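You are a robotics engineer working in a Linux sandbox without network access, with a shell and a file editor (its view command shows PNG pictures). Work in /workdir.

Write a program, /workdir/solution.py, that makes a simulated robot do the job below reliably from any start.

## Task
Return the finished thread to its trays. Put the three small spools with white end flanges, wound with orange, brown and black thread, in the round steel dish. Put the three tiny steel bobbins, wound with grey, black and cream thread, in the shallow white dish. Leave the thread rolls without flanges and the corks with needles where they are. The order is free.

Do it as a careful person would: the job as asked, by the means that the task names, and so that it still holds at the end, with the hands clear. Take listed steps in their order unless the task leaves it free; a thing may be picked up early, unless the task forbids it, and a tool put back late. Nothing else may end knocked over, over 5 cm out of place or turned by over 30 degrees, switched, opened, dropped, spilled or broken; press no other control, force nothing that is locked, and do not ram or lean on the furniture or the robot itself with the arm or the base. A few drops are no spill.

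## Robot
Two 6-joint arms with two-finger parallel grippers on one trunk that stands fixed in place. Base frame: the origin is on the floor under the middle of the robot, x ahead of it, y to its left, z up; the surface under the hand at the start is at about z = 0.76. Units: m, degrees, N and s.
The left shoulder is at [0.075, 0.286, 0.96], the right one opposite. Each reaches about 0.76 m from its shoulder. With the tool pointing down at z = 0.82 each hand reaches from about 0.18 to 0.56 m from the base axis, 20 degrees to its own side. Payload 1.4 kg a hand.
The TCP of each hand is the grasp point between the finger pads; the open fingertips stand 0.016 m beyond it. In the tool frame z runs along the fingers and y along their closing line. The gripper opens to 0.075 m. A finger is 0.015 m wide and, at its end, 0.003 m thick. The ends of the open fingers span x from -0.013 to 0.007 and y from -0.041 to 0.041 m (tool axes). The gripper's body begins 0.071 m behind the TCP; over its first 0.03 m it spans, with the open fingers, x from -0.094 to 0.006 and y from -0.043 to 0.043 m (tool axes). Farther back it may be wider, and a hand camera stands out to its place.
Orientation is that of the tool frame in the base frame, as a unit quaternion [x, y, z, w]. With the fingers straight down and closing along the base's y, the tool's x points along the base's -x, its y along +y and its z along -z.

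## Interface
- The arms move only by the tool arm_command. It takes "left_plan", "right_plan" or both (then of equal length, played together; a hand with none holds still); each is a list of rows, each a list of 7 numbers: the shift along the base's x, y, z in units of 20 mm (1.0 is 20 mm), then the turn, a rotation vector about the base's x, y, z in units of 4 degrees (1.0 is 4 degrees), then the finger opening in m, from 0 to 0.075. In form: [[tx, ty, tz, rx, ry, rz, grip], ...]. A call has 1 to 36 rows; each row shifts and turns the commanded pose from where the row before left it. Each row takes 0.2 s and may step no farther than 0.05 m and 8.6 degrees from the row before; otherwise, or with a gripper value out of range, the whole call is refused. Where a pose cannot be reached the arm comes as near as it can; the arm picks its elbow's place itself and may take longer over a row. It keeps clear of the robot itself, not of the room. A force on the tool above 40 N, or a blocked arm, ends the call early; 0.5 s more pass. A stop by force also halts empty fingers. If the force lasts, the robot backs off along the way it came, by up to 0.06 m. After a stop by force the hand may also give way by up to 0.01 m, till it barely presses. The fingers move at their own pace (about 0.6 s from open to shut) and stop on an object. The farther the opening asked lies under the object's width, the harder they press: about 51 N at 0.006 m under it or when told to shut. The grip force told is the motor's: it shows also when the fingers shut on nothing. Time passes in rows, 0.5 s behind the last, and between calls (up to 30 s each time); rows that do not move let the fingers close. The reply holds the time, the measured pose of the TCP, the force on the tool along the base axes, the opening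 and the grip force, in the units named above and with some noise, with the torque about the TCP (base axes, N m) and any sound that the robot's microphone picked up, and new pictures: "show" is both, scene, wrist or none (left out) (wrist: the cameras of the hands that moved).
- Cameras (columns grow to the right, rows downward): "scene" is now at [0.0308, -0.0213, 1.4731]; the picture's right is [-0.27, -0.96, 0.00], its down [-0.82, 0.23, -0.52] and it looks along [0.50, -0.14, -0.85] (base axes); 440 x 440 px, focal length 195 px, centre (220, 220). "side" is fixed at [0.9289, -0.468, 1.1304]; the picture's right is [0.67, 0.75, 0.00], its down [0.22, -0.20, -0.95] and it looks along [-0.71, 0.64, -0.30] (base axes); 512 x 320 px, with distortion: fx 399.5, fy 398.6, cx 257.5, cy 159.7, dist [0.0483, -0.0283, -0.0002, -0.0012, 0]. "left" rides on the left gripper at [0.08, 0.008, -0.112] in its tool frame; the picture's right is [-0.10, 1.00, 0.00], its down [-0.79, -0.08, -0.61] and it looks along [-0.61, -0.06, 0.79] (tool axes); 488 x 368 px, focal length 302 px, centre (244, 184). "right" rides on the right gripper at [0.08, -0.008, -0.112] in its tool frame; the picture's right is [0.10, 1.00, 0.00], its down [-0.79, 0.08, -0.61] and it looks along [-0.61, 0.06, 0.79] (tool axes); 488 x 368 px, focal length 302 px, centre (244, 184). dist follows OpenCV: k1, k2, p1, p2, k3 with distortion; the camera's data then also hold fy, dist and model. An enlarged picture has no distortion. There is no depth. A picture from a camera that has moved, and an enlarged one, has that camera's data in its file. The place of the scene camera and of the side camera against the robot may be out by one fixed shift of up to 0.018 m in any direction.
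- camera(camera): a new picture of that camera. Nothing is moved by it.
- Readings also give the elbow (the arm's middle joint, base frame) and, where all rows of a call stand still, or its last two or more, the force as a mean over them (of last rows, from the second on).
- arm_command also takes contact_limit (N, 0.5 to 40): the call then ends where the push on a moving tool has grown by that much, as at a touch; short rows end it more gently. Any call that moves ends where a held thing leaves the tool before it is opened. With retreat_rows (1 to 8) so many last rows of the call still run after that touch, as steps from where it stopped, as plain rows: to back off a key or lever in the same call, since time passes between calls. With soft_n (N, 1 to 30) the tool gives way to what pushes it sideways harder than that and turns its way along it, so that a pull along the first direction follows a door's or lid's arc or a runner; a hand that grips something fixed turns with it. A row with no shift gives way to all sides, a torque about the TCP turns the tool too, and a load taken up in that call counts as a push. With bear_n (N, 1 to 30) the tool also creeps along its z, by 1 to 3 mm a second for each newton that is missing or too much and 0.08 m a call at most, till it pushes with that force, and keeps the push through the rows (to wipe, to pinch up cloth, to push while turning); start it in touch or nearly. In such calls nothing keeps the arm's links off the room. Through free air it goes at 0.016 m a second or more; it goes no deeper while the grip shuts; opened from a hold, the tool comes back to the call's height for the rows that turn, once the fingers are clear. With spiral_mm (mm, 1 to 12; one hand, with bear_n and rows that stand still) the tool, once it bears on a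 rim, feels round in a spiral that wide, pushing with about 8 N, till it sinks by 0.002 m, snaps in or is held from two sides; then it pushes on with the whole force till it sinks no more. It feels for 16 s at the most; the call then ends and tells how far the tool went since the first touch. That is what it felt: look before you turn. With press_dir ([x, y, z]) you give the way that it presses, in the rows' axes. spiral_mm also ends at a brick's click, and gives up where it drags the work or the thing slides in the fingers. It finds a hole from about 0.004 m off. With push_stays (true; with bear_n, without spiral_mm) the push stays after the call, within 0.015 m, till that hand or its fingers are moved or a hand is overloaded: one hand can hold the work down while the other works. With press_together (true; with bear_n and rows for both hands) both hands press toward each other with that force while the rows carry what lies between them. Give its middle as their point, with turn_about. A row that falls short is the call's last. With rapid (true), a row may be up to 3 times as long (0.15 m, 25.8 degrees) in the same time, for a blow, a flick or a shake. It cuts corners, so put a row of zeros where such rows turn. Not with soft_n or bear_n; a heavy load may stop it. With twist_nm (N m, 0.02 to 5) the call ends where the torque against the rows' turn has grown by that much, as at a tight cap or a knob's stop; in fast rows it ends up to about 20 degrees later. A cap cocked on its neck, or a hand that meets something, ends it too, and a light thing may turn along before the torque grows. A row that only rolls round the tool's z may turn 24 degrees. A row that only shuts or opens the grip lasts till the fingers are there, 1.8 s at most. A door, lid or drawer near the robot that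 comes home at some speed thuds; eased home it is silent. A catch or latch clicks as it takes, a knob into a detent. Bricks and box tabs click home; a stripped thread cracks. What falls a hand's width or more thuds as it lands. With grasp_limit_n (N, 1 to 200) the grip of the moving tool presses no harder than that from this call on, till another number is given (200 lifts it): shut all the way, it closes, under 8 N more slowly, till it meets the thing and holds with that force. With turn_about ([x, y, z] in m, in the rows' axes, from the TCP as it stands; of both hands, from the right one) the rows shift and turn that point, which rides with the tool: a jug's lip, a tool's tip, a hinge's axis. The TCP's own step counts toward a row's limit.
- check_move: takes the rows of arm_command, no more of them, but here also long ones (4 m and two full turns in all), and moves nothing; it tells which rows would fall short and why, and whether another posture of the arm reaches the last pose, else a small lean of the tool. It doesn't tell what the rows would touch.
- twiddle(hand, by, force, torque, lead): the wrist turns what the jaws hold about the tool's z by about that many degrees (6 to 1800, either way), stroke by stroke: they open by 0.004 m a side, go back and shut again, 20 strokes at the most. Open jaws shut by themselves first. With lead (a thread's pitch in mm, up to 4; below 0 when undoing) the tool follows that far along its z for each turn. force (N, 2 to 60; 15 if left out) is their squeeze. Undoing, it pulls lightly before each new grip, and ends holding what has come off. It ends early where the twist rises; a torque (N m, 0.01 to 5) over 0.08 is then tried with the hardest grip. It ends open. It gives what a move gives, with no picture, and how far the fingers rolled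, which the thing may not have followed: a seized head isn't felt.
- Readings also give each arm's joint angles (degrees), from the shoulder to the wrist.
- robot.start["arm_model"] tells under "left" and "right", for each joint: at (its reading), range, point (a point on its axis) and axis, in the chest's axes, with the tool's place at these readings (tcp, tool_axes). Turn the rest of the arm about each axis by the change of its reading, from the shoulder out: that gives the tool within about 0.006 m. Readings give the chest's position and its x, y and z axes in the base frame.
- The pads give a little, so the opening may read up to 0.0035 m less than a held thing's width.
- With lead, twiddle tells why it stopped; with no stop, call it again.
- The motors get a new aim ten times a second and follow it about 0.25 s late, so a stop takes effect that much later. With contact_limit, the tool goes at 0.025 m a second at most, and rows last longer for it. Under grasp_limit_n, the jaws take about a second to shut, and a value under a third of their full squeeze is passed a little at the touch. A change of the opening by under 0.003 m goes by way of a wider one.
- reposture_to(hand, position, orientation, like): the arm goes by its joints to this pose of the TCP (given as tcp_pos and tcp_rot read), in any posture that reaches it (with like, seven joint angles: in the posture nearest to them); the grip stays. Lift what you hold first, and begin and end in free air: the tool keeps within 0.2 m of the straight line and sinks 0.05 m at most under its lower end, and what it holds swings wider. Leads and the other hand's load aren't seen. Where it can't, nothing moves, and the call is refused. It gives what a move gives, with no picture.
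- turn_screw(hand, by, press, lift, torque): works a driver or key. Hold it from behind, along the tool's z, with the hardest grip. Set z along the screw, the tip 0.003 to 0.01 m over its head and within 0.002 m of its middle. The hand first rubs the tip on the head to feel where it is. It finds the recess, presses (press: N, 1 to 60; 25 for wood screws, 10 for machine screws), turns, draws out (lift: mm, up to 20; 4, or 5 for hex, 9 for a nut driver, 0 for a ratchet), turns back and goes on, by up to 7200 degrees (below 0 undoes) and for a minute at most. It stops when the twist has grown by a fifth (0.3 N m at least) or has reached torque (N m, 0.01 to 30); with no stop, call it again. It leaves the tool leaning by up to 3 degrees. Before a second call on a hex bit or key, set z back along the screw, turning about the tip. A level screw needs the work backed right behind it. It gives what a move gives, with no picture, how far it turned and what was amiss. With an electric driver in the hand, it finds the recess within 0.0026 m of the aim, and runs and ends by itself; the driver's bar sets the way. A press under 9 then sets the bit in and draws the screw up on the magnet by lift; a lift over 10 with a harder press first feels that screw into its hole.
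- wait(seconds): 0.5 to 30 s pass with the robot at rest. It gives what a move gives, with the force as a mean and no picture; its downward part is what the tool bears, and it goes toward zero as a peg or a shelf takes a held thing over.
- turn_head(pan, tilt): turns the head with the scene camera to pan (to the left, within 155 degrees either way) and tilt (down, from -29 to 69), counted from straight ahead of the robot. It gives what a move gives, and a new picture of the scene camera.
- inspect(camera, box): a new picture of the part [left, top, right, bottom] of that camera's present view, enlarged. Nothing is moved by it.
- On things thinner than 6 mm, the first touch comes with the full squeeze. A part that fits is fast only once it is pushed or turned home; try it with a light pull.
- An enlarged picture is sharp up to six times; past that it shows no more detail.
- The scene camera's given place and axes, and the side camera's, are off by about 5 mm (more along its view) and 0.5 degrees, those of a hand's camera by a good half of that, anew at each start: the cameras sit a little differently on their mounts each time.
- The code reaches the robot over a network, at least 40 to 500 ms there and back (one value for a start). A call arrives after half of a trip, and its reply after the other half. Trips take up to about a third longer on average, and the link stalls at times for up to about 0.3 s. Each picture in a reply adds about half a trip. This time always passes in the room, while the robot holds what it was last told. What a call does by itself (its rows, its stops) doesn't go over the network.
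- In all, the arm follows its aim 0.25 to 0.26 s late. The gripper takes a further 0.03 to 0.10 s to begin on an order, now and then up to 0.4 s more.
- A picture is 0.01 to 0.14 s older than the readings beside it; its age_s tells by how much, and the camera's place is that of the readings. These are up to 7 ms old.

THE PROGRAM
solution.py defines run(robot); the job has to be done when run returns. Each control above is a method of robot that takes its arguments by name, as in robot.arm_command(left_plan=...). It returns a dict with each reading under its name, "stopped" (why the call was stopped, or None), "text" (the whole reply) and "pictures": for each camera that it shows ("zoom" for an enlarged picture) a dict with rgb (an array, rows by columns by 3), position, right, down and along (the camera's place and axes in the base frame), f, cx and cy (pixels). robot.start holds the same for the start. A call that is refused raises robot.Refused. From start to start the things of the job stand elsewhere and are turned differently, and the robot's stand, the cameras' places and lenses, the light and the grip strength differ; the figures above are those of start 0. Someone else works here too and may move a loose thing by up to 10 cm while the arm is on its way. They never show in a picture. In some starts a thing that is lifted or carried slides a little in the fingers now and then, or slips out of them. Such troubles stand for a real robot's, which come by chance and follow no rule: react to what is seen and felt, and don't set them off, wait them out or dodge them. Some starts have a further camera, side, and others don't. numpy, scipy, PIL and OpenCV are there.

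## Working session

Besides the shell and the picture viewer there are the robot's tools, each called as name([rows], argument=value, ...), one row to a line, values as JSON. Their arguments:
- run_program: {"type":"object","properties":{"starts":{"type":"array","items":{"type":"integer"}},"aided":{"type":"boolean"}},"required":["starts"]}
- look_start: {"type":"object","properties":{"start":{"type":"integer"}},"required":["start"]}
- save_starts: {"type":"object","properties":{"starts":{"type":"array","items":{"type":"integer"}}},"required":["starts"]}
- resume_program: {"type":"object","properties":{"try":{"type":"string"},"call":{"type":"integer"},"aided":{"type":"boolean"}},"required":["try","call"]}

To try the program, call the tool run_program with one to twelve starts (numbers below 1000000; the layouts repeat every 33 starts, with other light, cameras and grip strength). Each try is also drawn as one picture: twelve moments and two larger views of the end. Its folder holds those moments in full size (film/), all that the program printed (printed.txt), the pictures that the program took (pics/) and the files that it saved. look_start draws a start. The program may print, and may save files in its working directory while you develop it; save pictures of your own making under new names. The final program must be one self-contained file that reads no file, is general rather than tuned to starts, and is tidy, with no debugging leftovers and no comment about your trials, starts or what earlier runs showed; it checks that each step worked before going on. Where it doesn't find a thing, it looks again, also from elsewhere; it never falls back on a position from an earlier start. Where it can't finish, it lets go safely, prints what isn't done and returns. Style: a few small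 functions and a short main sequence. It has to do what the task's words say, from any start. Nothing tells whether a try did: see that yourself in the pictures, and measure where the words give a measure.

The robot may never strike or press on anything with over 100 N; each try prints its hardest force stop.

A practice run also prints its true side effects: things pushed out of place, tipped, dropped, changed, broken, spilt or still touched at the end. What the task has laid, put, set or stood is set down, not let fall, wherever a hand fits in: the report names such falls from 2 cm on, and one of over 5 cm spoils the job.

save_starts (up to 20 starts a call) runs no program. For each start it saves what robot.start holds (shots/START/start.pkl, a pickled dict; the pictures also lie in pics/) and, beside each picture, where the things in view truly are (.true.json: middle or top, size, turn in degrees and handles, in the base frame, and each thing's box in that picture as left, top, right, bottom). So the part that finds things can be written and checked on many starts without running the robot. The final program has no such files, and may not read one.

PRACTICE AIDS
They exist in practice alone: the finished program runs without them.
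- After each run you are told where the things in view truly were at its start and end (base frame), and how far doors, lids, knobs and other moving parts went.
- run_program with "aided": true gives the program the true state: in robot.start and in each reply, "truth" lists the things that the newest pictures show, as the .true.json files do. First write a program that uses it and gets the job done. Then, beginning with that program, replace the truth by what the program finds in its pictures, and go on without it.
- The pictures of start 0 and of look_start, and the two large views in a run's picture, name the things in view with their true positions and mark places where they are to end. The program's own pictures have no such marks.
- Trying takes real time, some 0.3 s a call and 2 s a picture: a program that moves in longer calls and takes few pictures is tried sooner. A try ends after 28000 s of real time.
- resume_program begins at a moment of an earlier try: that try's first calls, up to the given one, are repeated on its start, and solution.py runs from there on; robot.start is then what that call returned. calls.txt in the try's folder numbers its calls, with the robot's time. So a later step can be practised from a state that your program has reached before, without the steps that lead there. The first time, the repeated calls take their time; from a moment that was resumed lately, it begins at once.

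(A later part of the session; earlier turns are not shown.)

run_program(starts=[3,21,17,18,24,25,26,28,29,32], aided=true)

```text
start 3: the program ran to its end; ended at 558 s after 280 calls; force stops 0; side effects: cork plain was pushed out of place; picture: runs/018_start3/film.png
truly, at the start (base frame, m): thread spool middle [0.282, 0.047, 0.777], turned -96.0 degrees; bobbin dish middle [0.355, 0.18, 0.781], turned -90.0 degrees; thread spool middle [0.426, 0.052, 0.777], turned -94.0 degrees; thread spool middle [0.361, 0.047, 0.777], turned -96.0 degrees; bobbin middle [0.427, -0.056, 0.77], turned -86.0 degrees; button dish middle [0.49, 0.16, 0.772], turned -90.0 degrees; bobbin middle [0.391, -0.054, 0.77], turned -75.0 degrees; bobbin middle [0.317, -0.036, 0.766], turned 160.0 degrees; sewing needle middle [0.246, -0.061, 0.787], turned 56.0 degrees; sewing needle middle [0.242, -0.052, 0.785], turned 57.0 degrees; sewing needle middle [0.244, -0.066, 0.781], turned 56.0 degrees; sewing needle middle [0.245, -0.058, 0.78], turned 56.0 degrees; sewing needle middle [0.239, -0.071, 0.779], turned 57.0 degrees; sewing needle middle [0.244, -0.048, 0.777], turned 57.0 degrees; sewing needle middle [0.239, -0.062, 0.774], turned 57.0 degrees; sewing needle middle [0.243, -0.053, 0.772], turned 57.0 degrees
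truly, at the end (base frame, m): thread spool middle [0.359, 0.223, 0.791], turned -89.0 degrees; bobbin dish middle [0.355, 0.18, 0.781], turned -90.0 degrees; thread spool middle [0.325, 0.16, 0.791], turned 40.0 degrees; thread spool middle [0.388, 0.176, 0.791], turned -179.0 degrees; bobbin middle [0.502, 0.176, 0.778], turned 60.0 degrees; button dish middle [0.49, 0.16, 0.772], turned -90.0 degrees; bobbin middle [0.472, 0.164, 0.779], turned 119.0 degrees; bobbin middle [0.484, 0.141, 0.774], turned 6.0 degrees; zip tape middle [0.329, -0.302, 0.762], turned to -0.0 degrees (shut 0.0, open 100.0); two-way coil zip middle [0.387, -0.31, 0.764], turned -90.0 degrees; bag lining middle [0.284, 0.466, 0.775], its own corners [[0.177, 0.585, 0.774], [0.182, 0.353, 0.774], [0.375, 0.352, 0.776], [0.37, 0.585, 0.776]], 100% lying open; zip tape middle [0.269, -0.294, 0.761], turned to 0.0 degrees (shut 0.0, open 100.0); stiff leather panel middle [0.37, -0.465, 0.761], turned -92.0 degrees; fine metal zip middle [0.317, -0.261, 0.764], turned -90.0 degrees; zip pull middle [0.378, -0.269, 0.768], turned to -0.0 degrees (shut 0.0, open 165.0); zip tape middle [0.378, -0.271, 0.765], turned to -0.1 degrees (shut 0.0, open 100.0)
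truly, parts that move: zip tape turns from 0 (shut) to 100 (open) degrees: -0 at the start, -0 to -0 on the way, -0 at the end; zip tape turns from 0 (shut) to 100 (open) degrees: 0 at the start, 0 to 0 on the way, 0 at the end; zip pull turns from 0 (shut) to 165 (open) degrees: -0 at the start, -0 to -0 on the way, -0 at the end; zip tape turns from 0 (shut) to 100 (open) degrees: -0 at the start, -0.5 to -0 on the way, -0.5 at the end; zip tape turns from 0 (shut) to 100 (open) degrees: -0.1 at the start, -0.1 to -0.1 on the way, -0.1 at the end; zip slider slides from 0 (shut) to 176 (open) mm: 0 at the start, 0 to 0 on the way, 0 at the end; zip tape turns from 0 (shut) to 100 (open) degrees: -0.5 at the start, -0.5 to -0.5 on the way, -0.5 at the end; zip tape turns from 0 (shut) to 100 (open) degrees: 0.8 at the start, 0.8 to 0.8 on the way, 0.8 at the end
Done: all spools and bobbins are in their dishes

start 21: the program ran to its end; ended at 513 s after 261 calls; force stops 0; side effects: none; picture: runs/018_start21/film.png
truly, at the start (base frame, m): thread spool middle [0.382, -0.003, 0.777], turned -96.0 degrees; bobbin dish middle [0.455, 0.13, 0.781], turned -90.0 degrees; thread spool middle [0.526, 0.002, 0.777], turned -94.0 degrees; thread spool middle [0.461, -0.003, 0.777], turned -96.0 degrees; bobbin middle [0.527, -0.106, 0.77], turned -86.0 degrees; button dish middle [0.59, 0.11, 0.772], turned -90.0 degrees; bobbin middle [0.491, -0.104, 0.77], turned -75.0 degrees; bobbin middle [0.423, -0.101, 0.766], turned 13.0 degrees; sewing needle middle [0.346, -0.111, 0.787], turned 56.0 degrees; sewing needle middle [0.341, -0.102, 0.785], turned 57.0 degrees; sewing needle middle [0.344, -0.116, 0.781], turned 56.0 degrees;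 sewing needle middle [0.339, -0.121, 0.779], turned 57.0 degrees; sewing needle middle [0.345, -0.108, 0.78], turned 56.0 degrees; sewing needle middle [0.344, -0.098, 0.777], turned 57.0 degrees; printed needle cork middle [0.295, -0.111, 0.775], turned 64.0 degrees; sewing needle middle [0.339, -0.112, 0.774], turned 57.0 degrees
truly, at the end (base frame, m): thread spool middle [0.435, 0.103, 0.791], turned -128.0 degrees; bobbin dish middle [0.455, 0.13, 0.781], turned -90.0 degrees; thread spool middle [0.489, 0.141, 0.791], turned 159.0 degrees; thread spool middle [0.437, 0.162, 0.791], turned 157.0 degrees; bobbin middle [0.579, 0.088, 0.774], turned -156.0 degrees; button dish middle [0.59, 0.11, 0.772], turned -90.0 degrees; bobbin middle [0.573, 0.118, 0.779], turned -125.0 degrees; bobbin middle [0.597, 0.13, 0.774], turned 46.0 degrees; bag lining middle [0.384, 0.416, 0.775], its own corners [[0.277, 0.535, 0.774], [0.282, 0.303, 0.774], [0.475, 0.302, 0.776], [0.47, 0.535, 0.776]], 100% lying open; zip pull middle [0.323, -0.341, 0.765], turned to -0.0 degrees (shut 0.0, open 165.0); zip slider middle [0.312, -0.341, 0.762], slid to -0.0 (shut 0.0, open 0.312); felt-covered pressing board middle [0.38, 0.42, 0.767], turned -90.0 degrees; zip tape middle [0.309, -0.342, 0.762], turned to 0.0 degrees (shut 0.0, open 100.0); zip tape middle [0.369, -0.344, 0.761], turned to 0.0 degrees (shut 0.0, open 100.0); zip tape middle [0.354, -0.311, 0.763], turned to -0.0 degrees (shut 0.0, open 100.0); zip tape middle [0.286, -0.309, 0.764], turned to 0.0 degrees (shut 0.0, open 100.0)
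truly, parts that move: zip pull turns from 0 (shut) to 165 (open) degrees: -0 at the start, -0 to -0 on the way, -0 at the end; zip slider slides from 0 (shut) to 312 (open) mm: -0 at the start, -0 to -0 on the way, -0 at the end; zip tape turns from 0 (shut) to 100 (open) degrees: 0 at the start, 0 to 0 on the way, 0 at the end; zip tape turns from 0 (shut) to 100 (open) degrees: 0 at the start, 0 to 0 on the way, 0 at the end; zip tape turns from 0 (shut) to 100 (open) degrees: -0 at the start, -0 to -0 on the way, -0 at the end; zip tape turns from 0 (shut) to 100 (open) degrees: 0 at the start, 0 to 0 on the way, 0 at the end; zip tape turns from 0 (shut) to 100 (open) degrees: 0 at the start, 0 to 0 on the way, 0 at the end; zip tape turns from 0 (shut) to 100 (open) degrees: -0 at the start, -0 to -0 on the way, -0 at the end
Done: all spools and bobbins are in their dishes

start 17: the program ran to its end; ended at 595 s after 267 calls; force stops 0; side effects: none; picture: runs/018_start17/film.png
truly, at the start (base frame, m): thread spool middle [0.332, -0.003, 0.777], turned -96.0 degrees; bobbin dish middle [0.405, 0.13, 0.781], turned -90.0 degrees; thread spool middle [0.476, 0.002, 0.777], turned -94.0 degrees; thread spool middle [0.411, -0.003, 0.777], turned -96.0 degrees; bobbin middle [0.477, -0.106, 0.77], turned -86.0 degrees; button dish middle [0.54, 0.11, 0.772], turned -90.0 degrees; bobbin middle [0.441, -0.104, 0.77], turned -75.0 degrees; bobbin middle [0.366, -0.084, 0.766], turned -24.0 degrees; sewing needle middle [0.296, -0.111, 0.787], turned 56.0 degrees; sewing needle middle [0.291, -0.102, 0.785], turned 57.0 degrees; sewing needle middle [0.294, -0.116, 0.781], turned 56.0 degrees; sewing needle middle [0.289, -0.121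, 0.779], turned 57.0 degrees; sewing needle middle [0.295, -0.108, 0.78], turned 56.0 degrees; sewing needle middle [0.294, -0.098, 0.777], turned 57.0 degrees; sewing needle middle [0.289, -0.112, 0.774], turned 57.0 degrees; sewing needle middle [0.293, -0.103, 0.772], turned 57.0 degrees
truly, at the end (base frame, m): thread spool middle [0.37, 0.146, 0.791], turned -21.0 degrees; bobbin dish middle [0.405, 0.13, 0.781], turned -90.0 degrees; thread spool middle [0.439, 0.136, 0.791], turned -81.0 degrees; thread spool middle [0.393, 0.091, 0.791], turned -125.0 degrees; bobbin middle [0.527, 0.087, 0.776], turned -153.0 degrees; button dish middle [0.54, 0.109, 0.772], turned -90.0 degrees; bobbin middle [0.523, 0.113, 0.779], turned -130.0 degrees; bobbin middle [0.559, 0.095, 0.774], turned -14.0 degrees; bag lining middle [0.334, 0.416, 0.775], its own corners [[0.227, 0.535, 0.774], [0.232, 0.303, 0.774], [0.425, 0.302, 0.776], [0.42, 0.535, 0.776]], 100% lying open; felt-covered pressing board middle [0.33, 0.42, 0.767], turned -90.0 degrees; zip tape middle [0.319, -0.344, 0.761], turned to 0.0 degrees (shut 0.0, open 100.0); zip pull middle [0.273, -0.341, 0.765], turned to -0.0 degrees (shut 0.0, open 165.0); zip tape middle [0.304, -0.311, 0.763], turned to -0.0 degrees (shut 0.0, open 100.0); zip tape middle [0.379, -0.352, 0.762], turned to -0.0 degrees (shut 0.0, open 100.0); fine metal zip middle [0.367, -0.311, 0.764], turned -90.0 degrees; zip tape middle [0.259, -0.342, 0.762], turned to 0.0 degrees (shut 0.0, open 100.0)
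truly, parts that move: zip tape turns from 0 (shut) to 100 (open) degrees: 0 at the start, 0 to 0 on the way, 0 at the end; zip tape turns from 0 (shut) to 100 (open) degrees: -0 at the start, -0 to -0 on the way, -0 at the end; zip pull turns from 0 (shut) to 165 (open) degrees: -0 at the start, -0 to -0 on the way, -0 at the end; zip tape turns from 0 (shut) to 100 (open) degrees: -0 at the start, -0 to -0 on the way, -0 at the end; zip tape turns from 0 (shut) to 100 (open) degrees: 0 at the start, 0 to 0 on the way, 0 at the end; zip slider slides from 0 (shut) to 312 (open) mm: -0 at the start, -0 to -0 on the way, -0 at the end; zip tape turns from 0 (shut) to 100 (open) degrees: -0 at the start, -0 to -0 on the way, -0 at the end; zip tape turns from 0 (shut) to 100 (open) degrees: 0 at the start, 0 to 0 on the way, 0 at the end
Done: all spools and bobbins are in their dishes

start 18: the program ran to its end; ended at 484 s after 256 calls; force stops 0; side effects: none; picture: runs/018_start18/film.png
truly, at the start (base frame, m): thread spool middle [0.282, -0.053, 0.777], turned -96.0 degrees; bobbin dish middle [0.355, 0.08, 0.781], turned -90.0 degrees; thread spool middle [0.426, -0.048, 0.777], turned -94.0 degrees; thread spool middle [0.361, -0.053, 0.777], turned -96.0 degrees; bobbin middle [0.427, -0.156, 0.77], turned -86.0 degrees; button dish middle [0.49, 0.06, 0.772], turned -90.0 degrees; bobbin middle [0.391, -0.154, 0.77], turned -75.0 degrees; bobbin middle [0.334, -0.155, 0.766], turned 136.0 degrees; sewing needle middle [0.246, -0.161, 0.787], turned 56.0 degrees; zip tape middle [0.302, -0.247, 0.761], turned to -0.0 degrees (shut 0.0, open 100.0); zip tape middle [0.295, -0.227, 0.762], turned to 0.6 degrees (shut 0.0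, open 100.0); zip pull middle [0.362, -0.212, 0.766], turned to -0.0 degrees (shut 0.0, open 165.0); zip tape middle [0.351, -0.23, 0.762], turned to -0.7 degrees (shut 0.0, open 100.0); open-end jacket zip middle [0.29, -0.279, 0.763], turned -90.0 degrees; sewing needle middle [0.244, -0.166, 0.781], turned 56.0 degrees; zip tape middle [0.32, -0.189, 0.762], turned to -0.5 degrees (shut 0.0, open 100.0)
truly, at the end (base frame, m): thread spool middle [0.354, 0.119, 0.791], turned -91.0 degrees; bobbin dish middle [0.355, 0.08, 0.781], turned -90.0 degrees; thread spool middle [0.378, 0.057, 0.791], turned -132.0 degrees; thread spool middle [0.321, 0.07, 0.791], turned 178.0 degrees; bobbin middle [0.487, 0.042, 0.779], turned -36.0 degrees; button dish middle [0.492, 0.061, 0.772], turned -87.0 degrees; bobbin middle [0.469, 0.064, 0.778], turned 123.0 degrees; bobbin middle [0.511, 0.045, 0.774], turned 49.0 degrees; bag lining middle [0.284, 0.366, 0.775], its own corners [[0.177, 0.485, 0.774], [0.182, 0.253, 0.774], [0.375, 0.252, 0.776], [0.37, 0.485, 0.776]], 100% lying open; felt-covered pressing board middle [0.28, 0.37, 0.767], turned -90.0 degrees; zip tape middle [0.312, -0.343, 0.762], turned to -0.0 degrees (shut 0.0, open 100.0); fine metal zip middle [0.317, -0.361, 0.764], turned -90.0 degrees; zip tape middle [0.314, -0.314, 0.762], turned to 0.0 degrees (shut 0.0, open 100.0); zip tape middle [0.296, -0.328, 0.761], turned to -0.0 degrees (shut 0.0, open 100.0); long two-way metal zip middle [0.352, -0.332, 0.761], turned -90.0 degrees; zip pull middle [0.378, -0.369, 0.768], turned to -0.0 degrees (shut 0.0, open 165.0)
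truly, parts that move: zip tape turns from 0 (shut) to 100 (open) degrees: -0 at the start, -0 to -0 on the way, -0 at the end; zip tape turns from 0 (shut) to 100 (open) degrees: 0.6 at the start, 0.6 to 0.6 on the way, 0.6 at the end; zip pull turns from 0 (shut) to 165 (open) degrees: -0 at the start, -0 to -0 on the way, -0 at the end; zip tape turns from 0 (shut) to 100 (open) degrees: -0.7 at the start, -0.7 to -0.7 on the way, -0.7 at the end; zip tape turns from 0 (shut) to 100 (open) degrees: -0.5 at the start, -0.5 to -0.5 on the way, -0.5 at the end; zip tape turns from 0 (shut) to 100 (open) degrees: -0 at the start, -0 to -0 on the way, -0 at the end; zip tape turns from 0 (shut) to 100 (open) degrees: -0 at the start, -0 to -0 on the way, -0 at the end; zip tape turns from 0 (shut) to 100 (open) degrees: -0.1 at the start, -0.1 to -0.1 on the way, -0.1 at the end
Done: all spools and bobbins are in their dishes

start 24: the program ran to its end; ended at 566 s after 261 calls; force stops 0; side effects: none; picture: runs/018_start24/film.png
truly, at the start (base frame, m): thread spool middle [0.332, 0.047, 0.777], turned -96.0 degrees; bobbin dish middle [0.405, 0.18, 0.781], turned -90.0 degrees; thread spool middle [0.476, 0.052, 0.777], turned -94.0 degrees; thread spool middle [0.411, 0.047, 0.777], turned -96.0 degrees; bobbin middle [0.477, -0.056, 0.77], turned -86.0 degrees; button dish middle [0.54, 0.16, 0.772], turned -90.0 degrees; bobbin middle [0.441, -0.054, 0.77], turned -75.0 degrees; bobbin middle [0.404, -0.032, 0.766], turned 49.0 degrees; sewing needle middle [0.296, -0.061, 0.787], turned 56.0 degrees; sewing needle middle [0.294, -0.066, 0.781], turned 56.0 degrees; sewing needle middle [0.292, -0.052, 0.785], turned 57.0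 degrees; sewing needle middle [0.289, -0.071, 0.779], turned 57.0 degrees; sewing needle middle [0.295, -0.058, 0.78], turned 56.0 degrees; sewing needle middle [0.289, -0.062, 0.774], turned 57.0 degrees; sewing needle middle [0.294, -0.048, 0.777], turned 57.0 degrees; zip tape middle [0.288, -0.125, 0.761], turned to -0.4 degrees (shut 0.0, open 100.0)
truly, at the end (base frame, m): thread spool middle [0.368, 0.159, 0.791], turned -148.0 degrees; bobbin dish middle [0.405, 0.18, 0.781], turned -90.0 degrees; thread spool middle [0.403, 0.215, 0.791], turned 157.0 degrees; thread spool middle [0.426, 0.152, 0.791], turned 100.0 degrees; bobbin middle [0.546, 0.176, 0.779], turned 12.0 degrees; button dish middle [0.54, 0.16, 0.772], turned -91.0 degrees; bobbin middle [0.523, 0.168, 0.779], turned -56.0 degrees; bobbin middle [0.535, 0.144, 0.774], turned 77.0 degrees; zip tape middle [0.319, -0.294, 0.761], turned to 0.0 degrees (shut 0.0, open 100.0); bag lining middle [0.334, 0.466, 0.775], its own corners [[0.227, 0.585, 0.774], [0.232, 0.353, 0.774], [0.425, 0.352, 0.776], [0.42, 0.585, 0.776]], 100% lying open; zip tape middle [0.379, -0.302, 0.762], turned to -0.0 degrees (shut 0.0, open 100.0); zip pull middle [0.273, -0.291, 0.765], turned to -0.0 degrees (shut 0.0, open 165.0); felt-covered pressing board middle [0.33, 0.47, 0.767], turned -90.0 degrees; zip tape middle [0.259, -0.292, 0.762], turned to 0.0 degrees (shut 0.0, open 100.0); zip tape middle [0.304, -0.261, 0.763], turned to -0.0 degrees (shut 0.0, open 100.0); fine metal zip middle [0.367, -0.261, 0.764], turned -90.0 degrees
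truly, parts that move: zip tape turns from 0 (shut) to 100 (open) degrees: -0.4 at the start, -0.4 to 0.8 on the way, 0.8 at the end; zip tape turns from 0 (shut) to 100 (open) degrees: 0 at the start, 0 to 0 on the way, 0 at the end; zip tape turns from 0 (shut) to 100 (open) degrees: -0 at the start, -0 to -0 on the way, -0 at the end; zip pull turns from 0 (shut) to 165 (open) degrees: -0 at the start, -0 to -0 on the way, -0 at the end; zip tape turns from 0 (shut) to 100 (open) degrees: 0 at the start, 0 to 0 on the way, 0 at the end; zip tape turns from 0 (shut) to 100 (open) degrees: -0 at the start, -0 to -0 on the way, -0 at the end; zip slider slides from 0 (shut) to 312 (open) mm: -0 at the start, -0 to -0 on the way, -0 at the end; zip tape turns from 0 (shut) to 100 (open) degrees: -0.2 at the start, -0.2 to -0.2 on the way, -0.2 at the end
Done: all spools and bobbins are in their dishes

start 25: the program ran to its end; ended at 607 s after 281 calls; force stops 0; side effects: none; picture: runs/018_start25/film.png
truly, at the start (base frame, m): thread spool middle [0.282, -0.003, 0.777], turned -96.0 degrees; bobbin dish middle [0.355, 0.13, 0.781], turned -90.0 degrees; thread spool middle [0.426, 0.002, 0.777], turned -94.0 degrees; thread spool middle [0.361, -0.003, 0.777], turned -96.0 degrees; bobbin middle [0.427, -0.106, 0.77], turned -86.0 degrees; button dish middle [0.49, 0.11, 0.772], turned -90.0 degrees; bobbin middle [0.391, -0.104, 0.77], turned -75.0 degrees; bobbin middle [0.345, -0.109, 0.766], turned -77.0 degrees; sewing needle middle [0.308, -0.054, 0.785], turned 43.0 degrees; sewing needle middle [0.308, -0.048, 0.785], turned 43.0 degrees; sewing needle middle [0.303, -0.05, 0.779], turned 46.0 degrees; sewing needle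 middle [0.307, -0.056, 0.775], turned 42.0 degrees; sewing needle middle [0.309, -0.044, 0.777], turned 43.0 degrees; zip tape middle [0.32, -0.139, 0.762], turned to -0.5 degrees (shut 0.0, open 100.0); plain needle cork middle [0.267, -0.05, 0.774], turned 52.0 degrees; zip pull middle [0.362, -0.162, 0.766], turned to -0.0 degrees (shut 0.0, open 165.0)
truly, at the end (base frame, m): thread spool middle [0.317, 0.117, 0.791], turned -172.0 degrees; bobbin dish middle [0.355, 0.13, 0.781], turned -90.0 degrees; thread spool middle [0.354, 0.166, 0.791], turned -101.0 degrees; thread spool middle [0.371, 0.103, 0.791], turned -144.0 degrees; bobbin middle [0.471, 0.104, 0.779], turned -64.0 degrees; button dish middle [0.475, 0.101, 0.772], turned -83.0 degrees; bobbin middle [0.449, 0.092, 0.779], turned 111.0 degrees; bobbin middle [0.473, 0.126, 0.774], turned -30.0 degrees; bag lining middle [0.284, 0.416, 0.775], its own corners [[0.177, 0.535, 0.774], [0.182, 0.303, 0.774], [0.375, 0.302, 0.776], [0.37, 0.535, 0.776]], 100% lying open; zip tape middle [0.329, -0.352, 0.762], turned to -0.0 degrees (shut 0.0, open 100.0); felt-covered pressing board middle [0.28, 0.42, 0.767], turned -90.0 degrees; fine metal zip middle [0.317, -0.311, 0.764], turned -90.0 degrees; zip pull middle [0.378, -0.319, 0.768], turned to -0.0 degrees (shut 0.0, open 165.0); zip tape middle [0.378, -0.321, 0.765], turned to -0.1 degrees (shut 0.0, open 100.0); zip tape middle [0.269, -0.344, 0.761], turned to 0.0 degrees (shut 0.0, open 100.0); zip tape middle [0.312, -0.293, 0.762], turned to -0.0 degrees (shut 0.0, open 100.0)
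truly, parts that move: zip tape turns from 0 (shut) to 100 (open) degrees: -0.5 at the start, -0.5 to -0 on the way, -0 at the end; zip pull turns from 0 (shut) to 165 (open) degrees: -0 at the start, -0 to -0 on the way, -0 at the end; zip tape turns from 0 (shut) to 100 (open) degrees: -0 at the start, -0 to -0 on the way, -0 at the end; zip tape turns from 0 (shut) to 100 (open) degrees: -0.1 at the start, -0.1 to -0.1 on the way, -0.1 at the end; zip tape turns from 0 (shut) to 100 (open) degrees: 0 at the start, 0 to 0 on the way, 0 at the end; zip slider slides from 0 (shut) to 176 (open) mm: 0 at the start, 0 to 0 on the way, 0 at the end; zip tape turns from 0 (shut) to 100 (open) degrees: -0 at the start, -0 to -0 on the way, -0 at the end; zip tape turns from 0 (shut) to 100 (open) degrees: -0 at the start, -0 to -0 on the way, -0 at the end
Looking again: the right arm does not get there
Done: all spools and bobbins are in their dishes

start 26: the program ran to its end; ended at 538 s after 272 calls; force stops 0; side effects: none; picture: runs/018_start26/film.png
truly, at the start (base frame, m): thread spool middle [0.332, 0.047, 0.777], turned -96.0 degrees; bobbin dish middle [0.405, 0.18, 0.781], turned -90.0 degrees; thread spool middle [0.476, 0.052, 0.777], turned -94.0 degrees; thread spool middle [0.411, 0.047, 0.777], turned -96.0 degrees; bobbin middle [0.477, -0.056, 0.77], turned -86.0 degrees; button dish middle [0.54, 0.16, 0.772], turned -90.0 degrees; bobbin middle [0.441, -0.054, 0.77], turned -75.0 degrees; bobbin middle [0.398, -0.056, 0.766], turned 5.0 degrees; sewing needle middle [0.296, -0.061, 0.787], turned 56.0 degrees; sewing needle middle [0.294, -0.066, 0.781], turned 56.0 degrees; sewing needle middle [0.292, -0.052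, 0.785], turned 57.0 degrees; sewing needle middle [0.289, -0.071, 0.779], turned 57.0 degrees; sewing needle middle [0.295, -0.058, 0.78], turned 56.0 degrees; sewing needle middle [0.289, -0.062, 0.774], turned 57.0 degrees; sewing needle middle [0.294, -0.048, 0.777], turned 57.0 degrees; sewing needle middle [0.293, -0.053, 0.772], turned 57.0 degrees
truly, at the end (base frame, m): thread spool middle [0.421, 0.208, 0.791], turned -116.0 degrees; bobbin dish middle [0.405, 0.18, 0.781], turned -90.0 degrees; thread spool middle [0.363, 0.177, 0.791], turned 177.0 degrees; thread spool middle [0.419, 0.148, 0.791], turned 170.0 degrees; bobbin middle [0.556, 0.168, 0.778], turned -118.0 degrees; button dish middle [0.54, 0.16, 0.772], turned -90.0 degrees; bobbin middle [0.526, 0.172, 0.778], turned -86.0 degrees; bobbin middle [0.533, 0.146, 0.774], turned 22.0 degrees; zip tape middle [0.319, -0.294, 0.761], turned to 0.0 degrees (shut 0.0, open 100.0); zip tape middle [0.379, -0.302, 0.762], turned to -0.0 degrees (shut 0.0, open 100.0); zip pull middle [0.273, -0.291, 0.765], turned to -0.0 degrees (shut 0.0, open 165.0); bag lining middle [0.334, 0.466, 0.775], its own corners [[0.227, 0.585, 0.774], [0.232, 0.353, 0.774], [0.425, 0.352, 0.776], [0.42, 0.585, 0.776]], 100% lying open; zip tape middle [0.259, -0.292, 0.762], turned to 0.0 degrees (shut 0.0, open 100.0); felt-covered pressing board middle [0.33, 0.47, 0.767], turned -90.0 degrees; fine metal zip middle [0.367, -0.261, 0.764], turned -90.0 degrees; stiff leather panel middle [0.26, -0.465, 0.761], turned -87.0 degrees
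truly, parts that move: zip tape turns from 0 (shut) to 100 (open) degrees: 0 at the start, 0 to 0 on the way, 0 at the end; zip tape turns from 0 (shut) to 100 (open) degrees: -0 at the start, -0 to -0 on the way, -0 at the end; zip tape turns from 0 (shut) to 100 (open) degrees: 0 at the start, 0 to 0 on the way, 0 at the end; zip tape turns from 0 (shut) to 100 (open) degrees: -0 at the start, -0 to -0 on the way, -0 at the end; zip pull turns from 0 (shut) to 165 (open) degrees: -0 at the start, -0 to -0 on the way, -0 at the end; zip slider slides from 0 (shut) to 312 (open) mm: -0 at the start, -0 to -0 on the way, -0 at the end; zip tape turns from 0 (shut) to 100 (open) degrees: 0 at the start, -0.2 to 0 on the way, -0.2 at the end; zip tape turns from 0 (shut) to 100 (open) degrees: 0.8 at the start, 0.8 to 0.8 on the way, 0.8 at the end
Done: all spools and bobbins are in their dishes

start 28: the program ran to its end; ended at 668 s after 282 calls; force stops 0; side effects: none; picture: runs/018_start28/film.png
truly, at the start (base frame, m): thread spool middle [0.282, -0.053, 0.777], turned -96.0 degrees; bobbin dish middle [0.355, 0.08, 0.781], turned -90.0 degrees; thread spool middle [0.426, -0.048, 0.777], turned -94.0 degrees; thread spool middle [0.361, -0.053, 0.777], turned -96.0 degrees; bobbin middle [0.427, -0.156, 0.77], turned -86.0 degrees; button dish middle [0.49, 0.06, 0.772], turned -90.0 degrees; bobbin middle [0.391, -0.154, 0.77], turned -75.0 degrees; bobbin middle [0.322, -0.148, 0.766], turned 143.0 degrees; sewing needle middle [0.246, -0.161, 0.787], turned 56.0 degrees; zip tape middle [0.302, -0.247, 0.761], turned to -0.0 degrees (shut 0.0, open 100.0); zip tape middle [0.295, -0.227, 0.762], turned to 0.6 degrees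 (shut 0.0, open 100.0); zip pull middle [0.362, -0.212, 0.766], turned to -0.0 degrees (shut 0.0, open 165.0); zip tape middle [0.351, -0.23, 0.762], turned to -0.7 degrees (shut 0.0, open 100.0); open-end jacket zip middle [0.29, -0.279, 0.763], turned -90.0 degrees; zip tape middle [0.32, -0.189, 0.762], turned to -0.5 degrees (shut 0.0, open 100.0); antique brass zip middle [0.363, -0.248, 0.761], turned -90.0 degrees
truly, at the end (base frame, m): thread spool middle [0.338, 0.113, 0.791], turned -64.0 degrees; bobbin dish middle [0.355, 0.08, 0.781], turned -90.0 degrees; thread spool middle [0.389, 0.076, 0.791], turned 38.0 degrees; thread spool middle [0.331, 0.053, 0.791], turned 12.0 degrees; bobbin middle [0.469, 0.06, 0.779], turned 114.0 degrees; button dish middle [0.49, 0.06, 0.772], turned -90.0 degrees; bobbin middle [0.48, 0.039, 0.778], turned 157.0 degrees; bobbin middle [0.502, 0.043, 0.774], turned 158.0 degrees; bag lining middle [0.284, 0.366, 0.775], its own corners [[0.177, 0.485, 0.774], [0.182, 0.253, 0.774], [0.375, 0.252, 0.776], [0.37, 0.485, 0.776]], 100% lying open; felt-covered pressing board middle [0.28, 0.37, 0.767], turned -90.0 degrees; fine metal zip middle [0.317, -0.361, 0.764], turned -90.0 degrees; zip tape middle [0.329, -0.402, 0.762], turned to -0.0 degrees (shut 0.0, open 100.0); zip tape middle [0.312, -0.343, 0.762], turned to -0.0 degrees (shut 0.0, open 100.0); zip pull middle [0.378, -0.369, 0.768], turned to -0.0 degrees (shut 0.0, open 165.0); zip tape middle [0.378, -0.371, 0.765], turned to -0.1 degrees (shut 0.0, open 100.0); long two-way metal zip middle [0.352, -0.332, 0.761], turned -90.0 degrees
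truly, parts that move: zip tape turns from 0 (shut) to 100 (open) degrees: -0 at the start, -0 to -0 on the way, -0 at the end; zip tape turns from 0 (shut) to 100 (open) degrees: 0.6 at the start, 0.6 to 0.6 on the way, 0.6 at the end; zip pull turns from 0 (shut) to 165 (open) degrees: -0 at the start, -0 to -0 on the way, -0 at the end; zip tape turns from 0 (shut) to 100 (open) degrees: -0.7 at the start, -0.7 to -0.7 on the way, -0.7 at the end; zip tape turns from 0 (shut) to 100 (open) degrees: -0.5 at the start, -0.5 to -0.5 on the way, -0.5 at the end; zip tape turns from 0 (shut) to 100 (open) degrees: -0 at the start, -0 to -0 on the way, -0 at the end; zip tape turns from 0 (shut) to 100 (open) degrees: -0 at the start, -0 to -0 on the way, -0 at the end; zip tape turns from 0 (shut) to 100 (open) degrees: -0.1 at the start, -0.1 to -0.1 on the way, -0.1 at the end
Done: all spools and bobbins are in their dishes

start 29: the program ran to its end; ended at 590 s after 252 calls; force stops 0; side effects: none; picture: runs/018_start29/film.png
truly, at the start (base frame, m): thread spool middle [0.282, 0.047, 0.777], turned -96.0 degrees; bobbin dish middle [0.355, 0.18, 0.781], turned -90.0 degrees; thread spool middle [0.426, 0.052, 0.777], turned -94.0 degrees; thread spool middle [0.361, 0.047, 0.777], turned -96.0 degrees; bobbin middle [0.427, -0.056, 0.77], turned -86.0 degrees; button dish middle [0.49, 0.16, 0.772], turned -90.0 degrees; bobbin middle [0.391, -0.054, 0.77], turned -75.0 degrees; bobbin middle [0.319, -0.045, 0.766], turned 178.0 degrees; sewing needle middle [0.246, -0.061, 0.787], turned 56.0 degrees; sewing needle middle [0.244, -0.066, 0.781], turned 56.0 degrees; sewing needle middle [0.242, -0.052, 0.785], turned 57.0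 degrees; zip pull middle [0.362, -0.112, 0.766], turned to -0.0 degrees (shut 0.0, open 165.0); zip tape middle [0.295, -0.127, 0.762], turned to 0.6 degrees (shut 0.0, open 100.0); sewing needle middle [0.239, -0.071, 0.779], turned 57.0 degrees; zip tape middle [0.32, -0.089, 0.762], turned to -0.5 degrees (shut 0.0, open 100.0); sewing needle middle [0.245, -0.058, 0.78], turned 56.0 degrees
truly, at the end (base frame, m): thread spool middle [0.346, 0.213, 0.791], turned -74.0 degrees; bobbin dish middle [0.355, 0.18, 0.781], turned -90.0 degrees; thread spool middle [0.388, 0.167, 0.791], turned 135.0 degrees; thread spool middle [0.326, 0.159, 0.791], turned 7.0 degrees; bobbin middle [0.5, 0.161, 0.779], turned 56.0 degrees; button dish middle [0.49, 0.16, 0.772], turned -90.0 degrees; bobbin middle [0.469, 0.153, 0.779], turned 145.0 degrees; bobbin middle [0.494, 0.14, 0.774], turned -180.0 degrees; zip tape middle [0.329, -0.302, 0.762], turned to -0.0 degrees (shut 0.0, open 100.0); two-way coil zip middle [0.387, -0.31, 0.764], turned -90.0 degrees; zip tape middle [0.269, -0.294, 0.761], turned to 0.0 degrees (shut 0.0, open 100.0); fine metal zip middle [0.317, -0.261, 0.764], turned -90.0 degrees; zip pull middle [0.378, -0.269, 0.768], turned to -0.0 degrees (shut 0.0, open 165.0); zip tape middle [0.378, -0.271, 0.765], turned to -0.1 degrees (shut 0.0, open 100.0); stiff leather panel middle [0.37, -0.465, 0.761], turned -92.0 degrees; bag lining middle [0.284, 0.466, 0.775], its own corners [[0.177, 0.585, 0.774], [0.182, 0.353, 0.774], [0.375, 0.352, 0.776], [0.37, 0.585, 0.776]], 100% lying open
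truly, parts that move: zip pull turns from 0 (shut) to 165 (open) degrees: -0 at the start, -0 to -0 on the way, -0 at the end; zip tape turns from 0 (shut) to 100 (open) degrees: 0.6 at the start, 0.6 to 0.6 on the way, 0.6 at the end; zip tape turns from 0 (shut) to 100 (open) degrees: -0.5 at the start, -0.5 to -0.5 on the way, -0.5 at the end; zip tape turns from 0 (shut) to 100 (open) degrees: 0.6 at the start, -0.5 to 0.6 on the way, -0.5 at the end; zip tape turns from 0 (shut) to 100 (open) degrees: -0 at the start, -0 to -0 on the way, -0 at the end; zip tape turns from 0 (shut) to 100 (open) degrees: 0 at the start, 0 to 0 on the way, 0 at the end; zip tape turns from 0 (shut) to 100 (open) degrees: -0.1 at the start, -0.1 to -0.1 on the way, -0.1 at the end; zip slider slides from 0 (shut) to 176 (open) mm: 0 at the start, 0 to 0 on the way, 0 at the end
Done: all spools and bobbins are in their dishes

start 32: the program ran to its end; ended at 525 s after 262 calls; force stops 0; side effects: none; picture: runs/018_start32/film.png
truly, at the start (base frame, m): thread spool middle [0.332, 0.047, 0.777], turned -96.0 degrees; bobbin dish middle [0.405, 0.18, 0.781], turned -90.0 degrees; thread spool middle [0.476, 0.052, 0.777], turned -94.0 degrees; thread spool middle [0.411, 0.047, 0.777], turned -96.0 degrees; bobbin middle [0.477, -0.056, 0.77], turned -86.0 degrees; button dish middle [0.54, 0.16, 0.772], turned -90.0 degrees; bobbin middle [0.441, -0.054, 0.77], turned -75.0 degrees; bobbin middle [0.386, -0.059, 0.766], turned -85.0 degrees; sewing needle middle [0.296, -0.061, 0.787], turned 56.0 degrees; sewing needle middle [0.292, -0.052, 0.785], turned 57.0 degrees; sewing needle middle [0.294, -0.066, 0.781], turned 56.0 degrees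; sewing needle middle [0.295, -0.058, 0.78], turned 56.0 degrees; sewing needle middle [0.289, -0.071, 0.779], turned 57.0 degrees; sewing needle middle [0.294, -0.048, 0.777], turned 57.0 degrees; printed needle cork middle [0.245, -0.061, 0.775], turned 64.0 degrees; sewing needle middle [0.289, -0.062, 0.774], turned 57.0 degrees
truly, at the end (base frame, m): thread spool middle [0.381, 0.145, 0.791], turned -127.0 degrees; bobbin dish middle [0.405, 0.18, 0.781], turned -90.0 degrees; thread spool middle [0.382, 0.212, 0.791], turned -77.0 degrees; thread spool middle [0.441, 0.177, 0.791], turned 169.0 degrees; bobbin middle [0.554, 0.174, 0.778], turned 97.0 degrees; button dish middle [0.54, 0.16, 0.772], turned -90.0 degrees; bobbin middle [0.522, 0.168, 0.778], turned 92.0 degrees; bobbin middle [0.527, 0.143, 0.774], turned 86.0 degrees; bag lining middle [0.334, 0.466, 0.775], its own corners [[0.227, 0.585, 0.774], [0.232, 0.353, 0.774], [0.425, 0.352, 0.776], [0.42, 0.585, 0.776]], 100% lying open; zip tape middle [0.319, -0.294, 0.761], turned to 0.0 degrees (shut 0.0, open 100.0); zip tape middle [0.379, -0.302, 0.762], turned to -0.0 degrees (shut 0.0, open 100.0); felt-covered pressing board middle [0.33, 0.47, 0.767], turned -90.0 degrees; zip pull middle [0.273, -0.291, 0.765], turned to -0.0 degrees (shut 0.0, open 165.0); zip tape middle [0.259, -0.292, 0.762], turned to 0.0 degrees (shut 0.0, open 100.0); zip tape middle [0.304, -0.261, 0.763], turned to -0.0 degrees (shut 0.0, open 100.0); fine metal zip middle [0.367, -0.261, 0.764], turned -90.0 degrees
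truly, parts that move: zip tape turns from 0 (shut) to 100 (open) degrees: 0 at the start, 0 to 0 on the way, 0 at the end; zip tape turns from 0 (shut) to 100 (open) degrees: -0 at the start, -0 to -0 on the way, -0 at the end; zip pull turns from 0 (shut) to 165 (open) degrees: -0 at the start, -0 to -0 on the way, -0 at the end; zip slider slides from 0 (shut) to 312 (open) mm: -0 at the start, -0 to -0 on the way, -0 at the end; zip tape turns from 0 (shut) to 100 (open) degrees: 0 at the start, 0 to 0 on the way, 0 at the end; zip tape turns from 0 (shut) to 100 (open) degrees: -0 at the start, -0 to -0 on the way, -0 at the end; zip tape turns from 0 (shut) to 100 (open) degrees: 0 at the start, -0.2 to 0 on the way, 0 at the end; zip tape turns from 0 (shut) to 100 (open) degrees: 0.8 at the start, 0.8 to 0.8 on the way, 0.8 at the end
Done: all spools and bobbins are in their dishes
```

```bash
cd /workdir && grep -v "shift z13[0-9] \[0. 0. 0" runs/018_start3/dev.txt | grep -v "fit steel\|fit white" | cut -c1-170 | head -150
```

```text
[20 15s] SCENE (40, 58) st[352.2 183.5  21. ]U 0.64 | wh[488.6 162.5  12. ]U 0.84 | sp[358.1  49.6  17. ]173/0 20.37 | sp[423.8  54.9  17. ]176/0 12.44 | sp[280.2  49.2  
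[20 15s] GRASP left [278.2  50.5  26.1  -8.3 -12.4  -1.1] open 51 cost 1.4
[23 45s]   look [154, 149, 161] off [-2.7 10.3 -0.6] skew [ 0.2  0.2 -3.1] at [276.3  66.4  95.7 -11.5 -12.2  -0.9]
[23 45s]   fit spool [-1.3  1.4  0. ] 0.61 0.50
[25 50s]   look [108, 81, 106] off [-1.6 10.6 -2. ] skew [ 0.2  0.7 -3.4] at [278.2  60.   62.8  -8.2 -12.7  -0.1]
[25 50s]   fit spool [-1.5  1.3  0. ] 0.60 0.48
[27 56s]   shift z61 [0.3 0.1 1.9] F [0.7, -0.4, 0.4]
[28 57s]   look [98, 106, 124] off [-2.4 10.2 -1. ] skew [ 0.4  0.2 -3.2] at [277.3  59.1  64.2  -8.3 -12.4  -1.2]
[28 57s]   fit spool [-1.7  1.   0.1] 0.59 0.47
[29 61s]   shift z59 [-0.3  0.  -1.5] F [-0.9, 0.9, 0.3]
[30 64s]   shift z26 [-0.8  0.1  0.8] F [-1.3, 0.9, 0.5]
[31 66s]   grip 0.0 -> 34.0 [277.8  50.7  27.   -8.1 -12.4  -1. ]
[31 66s] RELEASE steel dish [355.1 219.4  45.4   1.6   6.4   0.4] cost 0.5
[32 71s]   shift z90 [-0.1  0.8 -1.7] F [0.8, -1.4, -0.3]
[38 85s]   shift z70 [ 0.7 -0.5  0.6] F [0.6, 0.6, -0.1]
[39 88s]   shift z45 [-2.5  0.3  0.4] F [-1.4, -0.7, 0.1]
[40 90s]   grip 42.4 -> 42.3 [353.8 219.2  46.1   1.6   5.4   0.2]
[41 93s]   shift z103 [-0.2  0.8 -1.7] F [0.3, 0.1, -1.2]
[42 97s]   grip 0.0 -> 0.0 [353.9 215.6 101.5   1.6   5.4   0.6]
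[61 107s] SCENE (40, 58) st[352.2 183.5  21. ]U 0.63 | wh[488.6 162.4  12. ]U 0.80 | sp[355.8 225.8  31. ]0/0 19.69 | sp[358.1  49.6  17. ]173/0 19.53 | sp[423.7  54.7  1
[61 107s] GRASP left [356.1  49.8  22.   -6.2  -0.3  -0.5] open 51 cost 0.4
[64 128s]   look [152, 143, 151] off [-0.9  8.9 -0. ] skew [ 0.2  1.5 -3.4] at [356.7  56.   88.7  -6.5  -0.4   1.9]
[64 128s]   fit spool [ 0.2 -0.4 -0.2] 0.65 0.56
[66 133s]   look [105, 91, 103] off [-1.8  9.5 -0.4] skew [ 0.5  1.6 -3.4] at [356.5  49.4  61.2  -6.2  -0.2  -0.5]
[66 133s]   fit spool [-0.2 -0.  -0.1] 0.73 0.73
[67 136s]   shift z58 [ 1.1 -0.5  0.8] F [0.3, -0.3, -0.2]
[68 137s]   look [98, 80, 95] off [-2.6  9.   0.2] skew [ 0.7  1.5 -3.4] at [356.3  49.   59.3  -6.1  -0.1  -0.9]
[68 137s]   fit spool [-0.3 -0.  -0.2] 0.72 0.70
[69 140s]   shift z56 [-0.4  0.2 -0.6] F [1.6, -0.6, -0.6]
[70 144s]   shift z22 [-1.4  0.7 -0.7] F [-1.4, 0.6, -0.7]
[71 146s]   grip 0.0 -> 33.4 [354.9  50.6  21.8  -6.1   0.1  -0.5]
[71 146s] RELEASE steel dish [383.6 183.2  40.7 -82.4   4.7  -4.6] cost 2.1
[72 151s]   shift z86 [ 0.9 -1.  -1.2] F [2.1, -1.3, -0.3]
[78 167s]   shift z66 [-0.2  0.5  0.1] F [-4.7, 2.5, 0.0]
[79 170s]   shift z41 [ 0.4 -0.2  0.3] F [-0.2, 0.1, 0.9]
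[80 171s]   grip 42.4 -> 42.3 [384.8 182.9  41.2 -82.4   5.3  -5.2]
[81 175s]   shift z98 [-0.1 -0.6 -0.1] F [2.2, -1.2, 0.1]
[82 179s]   grip 0.0 -> 0.0 [380.2 181.5  97.5 -82.3   5.2  -5.2]
[101 191s] SCENE (40, 58) st[352.1 183.6  21. ]U 0.64 | wh[488.6 162.5  12. ]U 0.82 | sp[355.7 226.1  31. ]1/0 18.16 | sp[423.7  54.9  17. ]176/0 12.91 | sp[385.4 178.3  
[101 191s] GRASP left [423.7  57.1  21.9 -93.8   1.8  -1.6] open 66 cost 2.2
[104 214s]   look [59, 89, 97] off [ 3.2  7.  -1.4] skew [ 0.6  1.7 -3.4] at [426.6  56.2  90.1 -94.1   0.6  -0.9]
[104 214s]   fit spool [ 1.7  0.5 -0.1] 0.42 0.37
[106 218s]   look [37, 33, 47] off [ 2.7  8.9 -1.8] skew [ 0.3  1.6 -3.8] at [423.5  58.7  60.8 -94.2   2.   -2. ]
[106 218s]   fit spool [ 0.8  2.  -0.2] 0.34 0.30
[107 222s]   shift z58 [0.1 0.2 0.7] F [-0.3, 1.7, 0.3]
[108 223s]   look [39, 32, 47] off [ 1.7  6.9 -1.1] skew [ 0.9  1.5 -3.4] at [422.6  57.4  59.2 -93.8   2.2  -1.3]
[108 223s]   fit spool [ 0.1  0.5 -0.2] 0.37 0.27
[109 227s]   shift z56 [-1.   0.7 -0. ] F [-2.5, 2.5, -0.2]
[110 230s]   shift z22 [ 1.  -1.1 -0.8] F [3.0, -2.1, 0.1]
[111 233s]   grip 0.0 -> 48.8 [424.2  56.1  21.2 -94.    2.   -1.1]
[111 233s] RELEASE steel dish [320.2 162.6  39.4  32.8   1.3   1.8] cost 0.3
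[112 237s]   shift z84 [-1.1  1.3 -3.2] F [1.4, -1.6, -1.0]
[118 255s]   shift z64 [-0.3  1.6 -1.4] F [1.5, 0.1, -1.2]
[119 258s]   shift z39 [-0.   0.2  1.5] F [-0.7, 0.3, 0.0]
[120 259s]   grip 57.8 -> 57.8 [321.2 162.3  40.8  32.9   0.1   2.5]
[121 263s]   shift z98 [-0.5  0.3 -1.1] F [1.1, -1.8, -0.3]
[122 268s]   grip 0.0 -> 0.0 [320.8 162.4  97.1  32.8   0.3   2.7]
[141 278s] SCENE (40, 58) st[352.3 183.4  21.1]U 0.64 | wh[488.6 162.4  12. ]U 0.83 | sp[355.7 226.   31. ]1/0 19.16 | sp[385.4 178.3  31. ]98/0 12.88 | sp[322.6 163.2  3
[141 278s] GRASP left [312.5 -35.4  18.5  46.1   0.    0.3] open 38 cost 3.1
[144 302s]   look [131, 141, 146] off [-2.8  7.8 -1.2] skew [ 0.8  1.7 -3.3] at [314.1 -32.3  85.   46.2   1.4  -0.8]
[144 302s]   fit bobbin [ 0.1 -0.4 -0. ] 0.56 0.49
[146 306s]   look [116, 126, 119] off [-2.6  8.6 -1.9] skew [ 0.9  1.3 -3.5] at [312.9 -35.4  57.8  46.2  -0.2   0.1]
[146 306s]   fit bobbin [-0.2 -0.  -0.3] 0.64 0.53
[147 309s]   shift z32 [-0.6  0.7 -0.2] F [0.5, -0.4, 0.1]
[148 310s]   look [84, 72, 85] off [-2.8  8.7 -2.7] skew [ 1.2  1.3 -3.6] at [311.8 -34.5  30.2  46.    0.2  -0.2]
[148 310s]   fit bobbin [-0.1 -0.4 -0.3] 0.57 0.46
[148 310s]   shift z30 [-0.6  1.3  1. ] F [0.1, -0.3, 0.1]
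[149 313s]   shift z19 [-0.   0.1  0.1] F [0.0, 0.5, -1.2]
[150 316s]   grip 0.0 -> 20.3 [312.5 -35.4  18.5  46.   -0.   -0.1]
[150 316s] RELEASE white dish [ 482.7  146.8   31.4 -107.1    1.5    0.4] cost 0.3
[151 320s]   shift z76 [-2.   0.9 -1.2] F [-0.2, -0.6, -1.0]
[157 339s]   shift z56 [-0.7  0.8 -0.8] F [-4.2, 2.1, -0.2]
[158 342s]   shift z31 [-0.5  0.3  0.4] F [-5.1, 3.0, -0.1]
[159 344s]   grip 29.3 -> 29.3 [ 483.1  146.7   32.  -107.1    2.    -0. ]
[160 348s]   shift z89 [ 0.4 -0.2 -0.3] F [5.7, -1.9, 0.7]
[161 350s]   grip 0.0 -> 0.0 [ 482.5  147.1   87.6 -107.1    2.1    0.1]
[180 363s] SCENE (40, 58) st[352.3 183.4  21.1]U 0.65 | wh[488.6 162.5  12. ]U 0.82 | sp[355.9 226.   31. ]1/0 18.13 | sp[385.5 178.4  31. ]98/0 13.14 | bo[424.  -54.1  1
[180 363s] GRASP left [387.1 -47.7  21.3 -75.3  -0.  -12.4] open 29 cost 0.6
[183 388s]   look [191, 195, 206] off [ 3.2 10.  -4.1] skew [ 1.   0.6 -3.6] at [390.  -45.5  88.1 -75.4   0.6 -11.7]
[183 388s]   fit bobbin [ 0.7 -0.3 -0.1] 0.79 0.55
[185 392s]   look [137, 132, 151] off [ 3.6  9.9 -4. ] skew [ 1.1  0.6 -3.7] at [387.8 -47.6  62.1 -75.4   0.1 -12. ]
[185 392s]   fit bobbin [ 0.8 -0.5 -0.1] 0.74 0.54
[187 398s]   shift z44 [ 1.1 -0.9 -0.2] F [-1.2, 2.2, -0.2]
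[188 399s]   look [94, 88, 91] off [ 2.7  9.9 -3.9] skew [ 1.3  0.6 -3.7] at [388.2 -49.   44.  -75.4   0.2 -11.8]
[188 399s]   fit bobbin [ 0.6 -0.7 -0. ] 0.74 0.70
[188 399s]   shift z42 [ 0.5 -0.7  2. ] F [-0.3, -0.1, -1.0]
[189 403s]   shift z21 [0.1 0.3 1.1] F [-5.0, 5.2, 0.3]
[190 405s]   grip 0.0 -> 11.2 [387.1 -47.7  22.7 -75.4   0.2 -11.8]
[190 405s] RELEASE white dish [467.6 169.   35.3 -58.    0.7  -6.4] cost 0.3
[191 410s]   shift z80 [-1.8  1.2 -3.2] F [-1.9, 2.4, -0.8]
[197 425s]   shift z60 [-1.7  1.3 -0.2] F [3.3, -1.6, -0.4]
[198 428s]   shift z35 [ 1.1 -1.  -0.4] F [-1.0, 0.8, -0.3]
[199 430s]   grip 20.2 -> 19.9 [468.9 167.9  34.8 -58.   -0.5  -6.4]
[200 433s]   shift z92 [-1.2  0.8 -2.3] F [5.5, -2.2, -0.4]
[201 436s]   grip 0.0 -> 0.0 [468.  169.1  89.2 -58.   -0.8  -6.2]
[220 447s] SCENE (40, 58) st[352.3 183.5  21. ]U 0.68 | wh[488.5 162.5  12. ]U 0.80 | sp[355.8 226.   31. ]1/0 19.09 | sp[385.4 178.4  31. ]98/0 12.85 | sp[321.4 162.5  3
[220 447s] GRASP left [423.5 -48.5  21.3 -85.6   0.1 -19. ] open 29 cost 0.8
[223 472s]   look [120, 175, 179] off [ 3.8  9.6 -4.7] skew [ 0.7  0.3 -3.6] at [426.1 -44.1  80.3 -85.6   1.2 -17.5]
[223 472s]   fit bobbin [1.2 1.9 0.1] 0.87 0.74
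[225 476s]   look [106, 140, 153] off [ 3.3  9.3 -4.4] skew [ 0.8  0.1 -3.7] at [424.9 -49.3  63.9 -85.6   0.6 -19.3]
[225 476s]   fit bobbin [1.1 1.8 0.1] 0.81 0.73
[227 483s]   shift z44 [ 1.4 -0.7  1.8] F [1.4, -0.9, 0.7]
[228 484s]   look [88, 88, 88] off [ 3.2  8.6 -4.8] skew [ 0.7  0.2 -3.9] at [425.8 -48.   45.6 -85.8   0.6 -19.6]
[228 484s]   fit bobbin [ 1.2  2.  -0. ] 0.74 0.58
[230 489s]   shift z42 [ 1.5 -0.9  5.3] F [1.9, -1.2, -0.2]
[231 492s]   shift z21 [ 0.3  0.4 -1.9] F [2.3, -1.6, -1.0]
[232 496s]   grip 0.0 -> 11.0 [423.2 -48.4  19.4 -85.8   0.4 -19.1]
[232 496s] RELEASE white dish [497.6 175.8  33.5  60.4   0.   -0. ] cost 0.3
[233 500s]   shift z83 [-2.4  2.2 -5. ] F [-1.3, 1.0, -1.3]
[239 519s]   shift z58 [-0.3 -0.  -1.5] F [2.0, -1.1, 0.4]
[240 522s]   shift z33 [ 1.  -0.1  0.2] F [-1.4, 0.8, 0.8]
[241 524s]   grip 20.0 -> 20.3 [498.5 175.6  33.8  60.7  -0.5   0.5]
[242 528s]   shift z91 [-0.8 -0.4 -3.5] F [3.6, -0.9, -0.1]
[243 530s]   grip 0.0 -> 0.0 [496.8 175.7  87.3  60.5   0.1   0.4]
[262 541s] SCENE (40, 58) st[352.3 183.5  21. ]U 0.63 | wh[488.6 162.4  12. ]U 0.79 | sp[355.9 226.1  31. ]1/0 18.15 | sp[385.6 178.4  31. ]98/0 13.04 | bo[499.1 179.2  1
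[280 556s] SCENE (-40, 58) st[352.5 183.3  21. ]U 0.65 | wh[488.7 162.3  12. ]U 0.77 | sp[385.6 178.3  31. ]98/0 16.28 | sp[356.  226.3  31. ]1/0 15.99 | sp[326.3 165.4  
```

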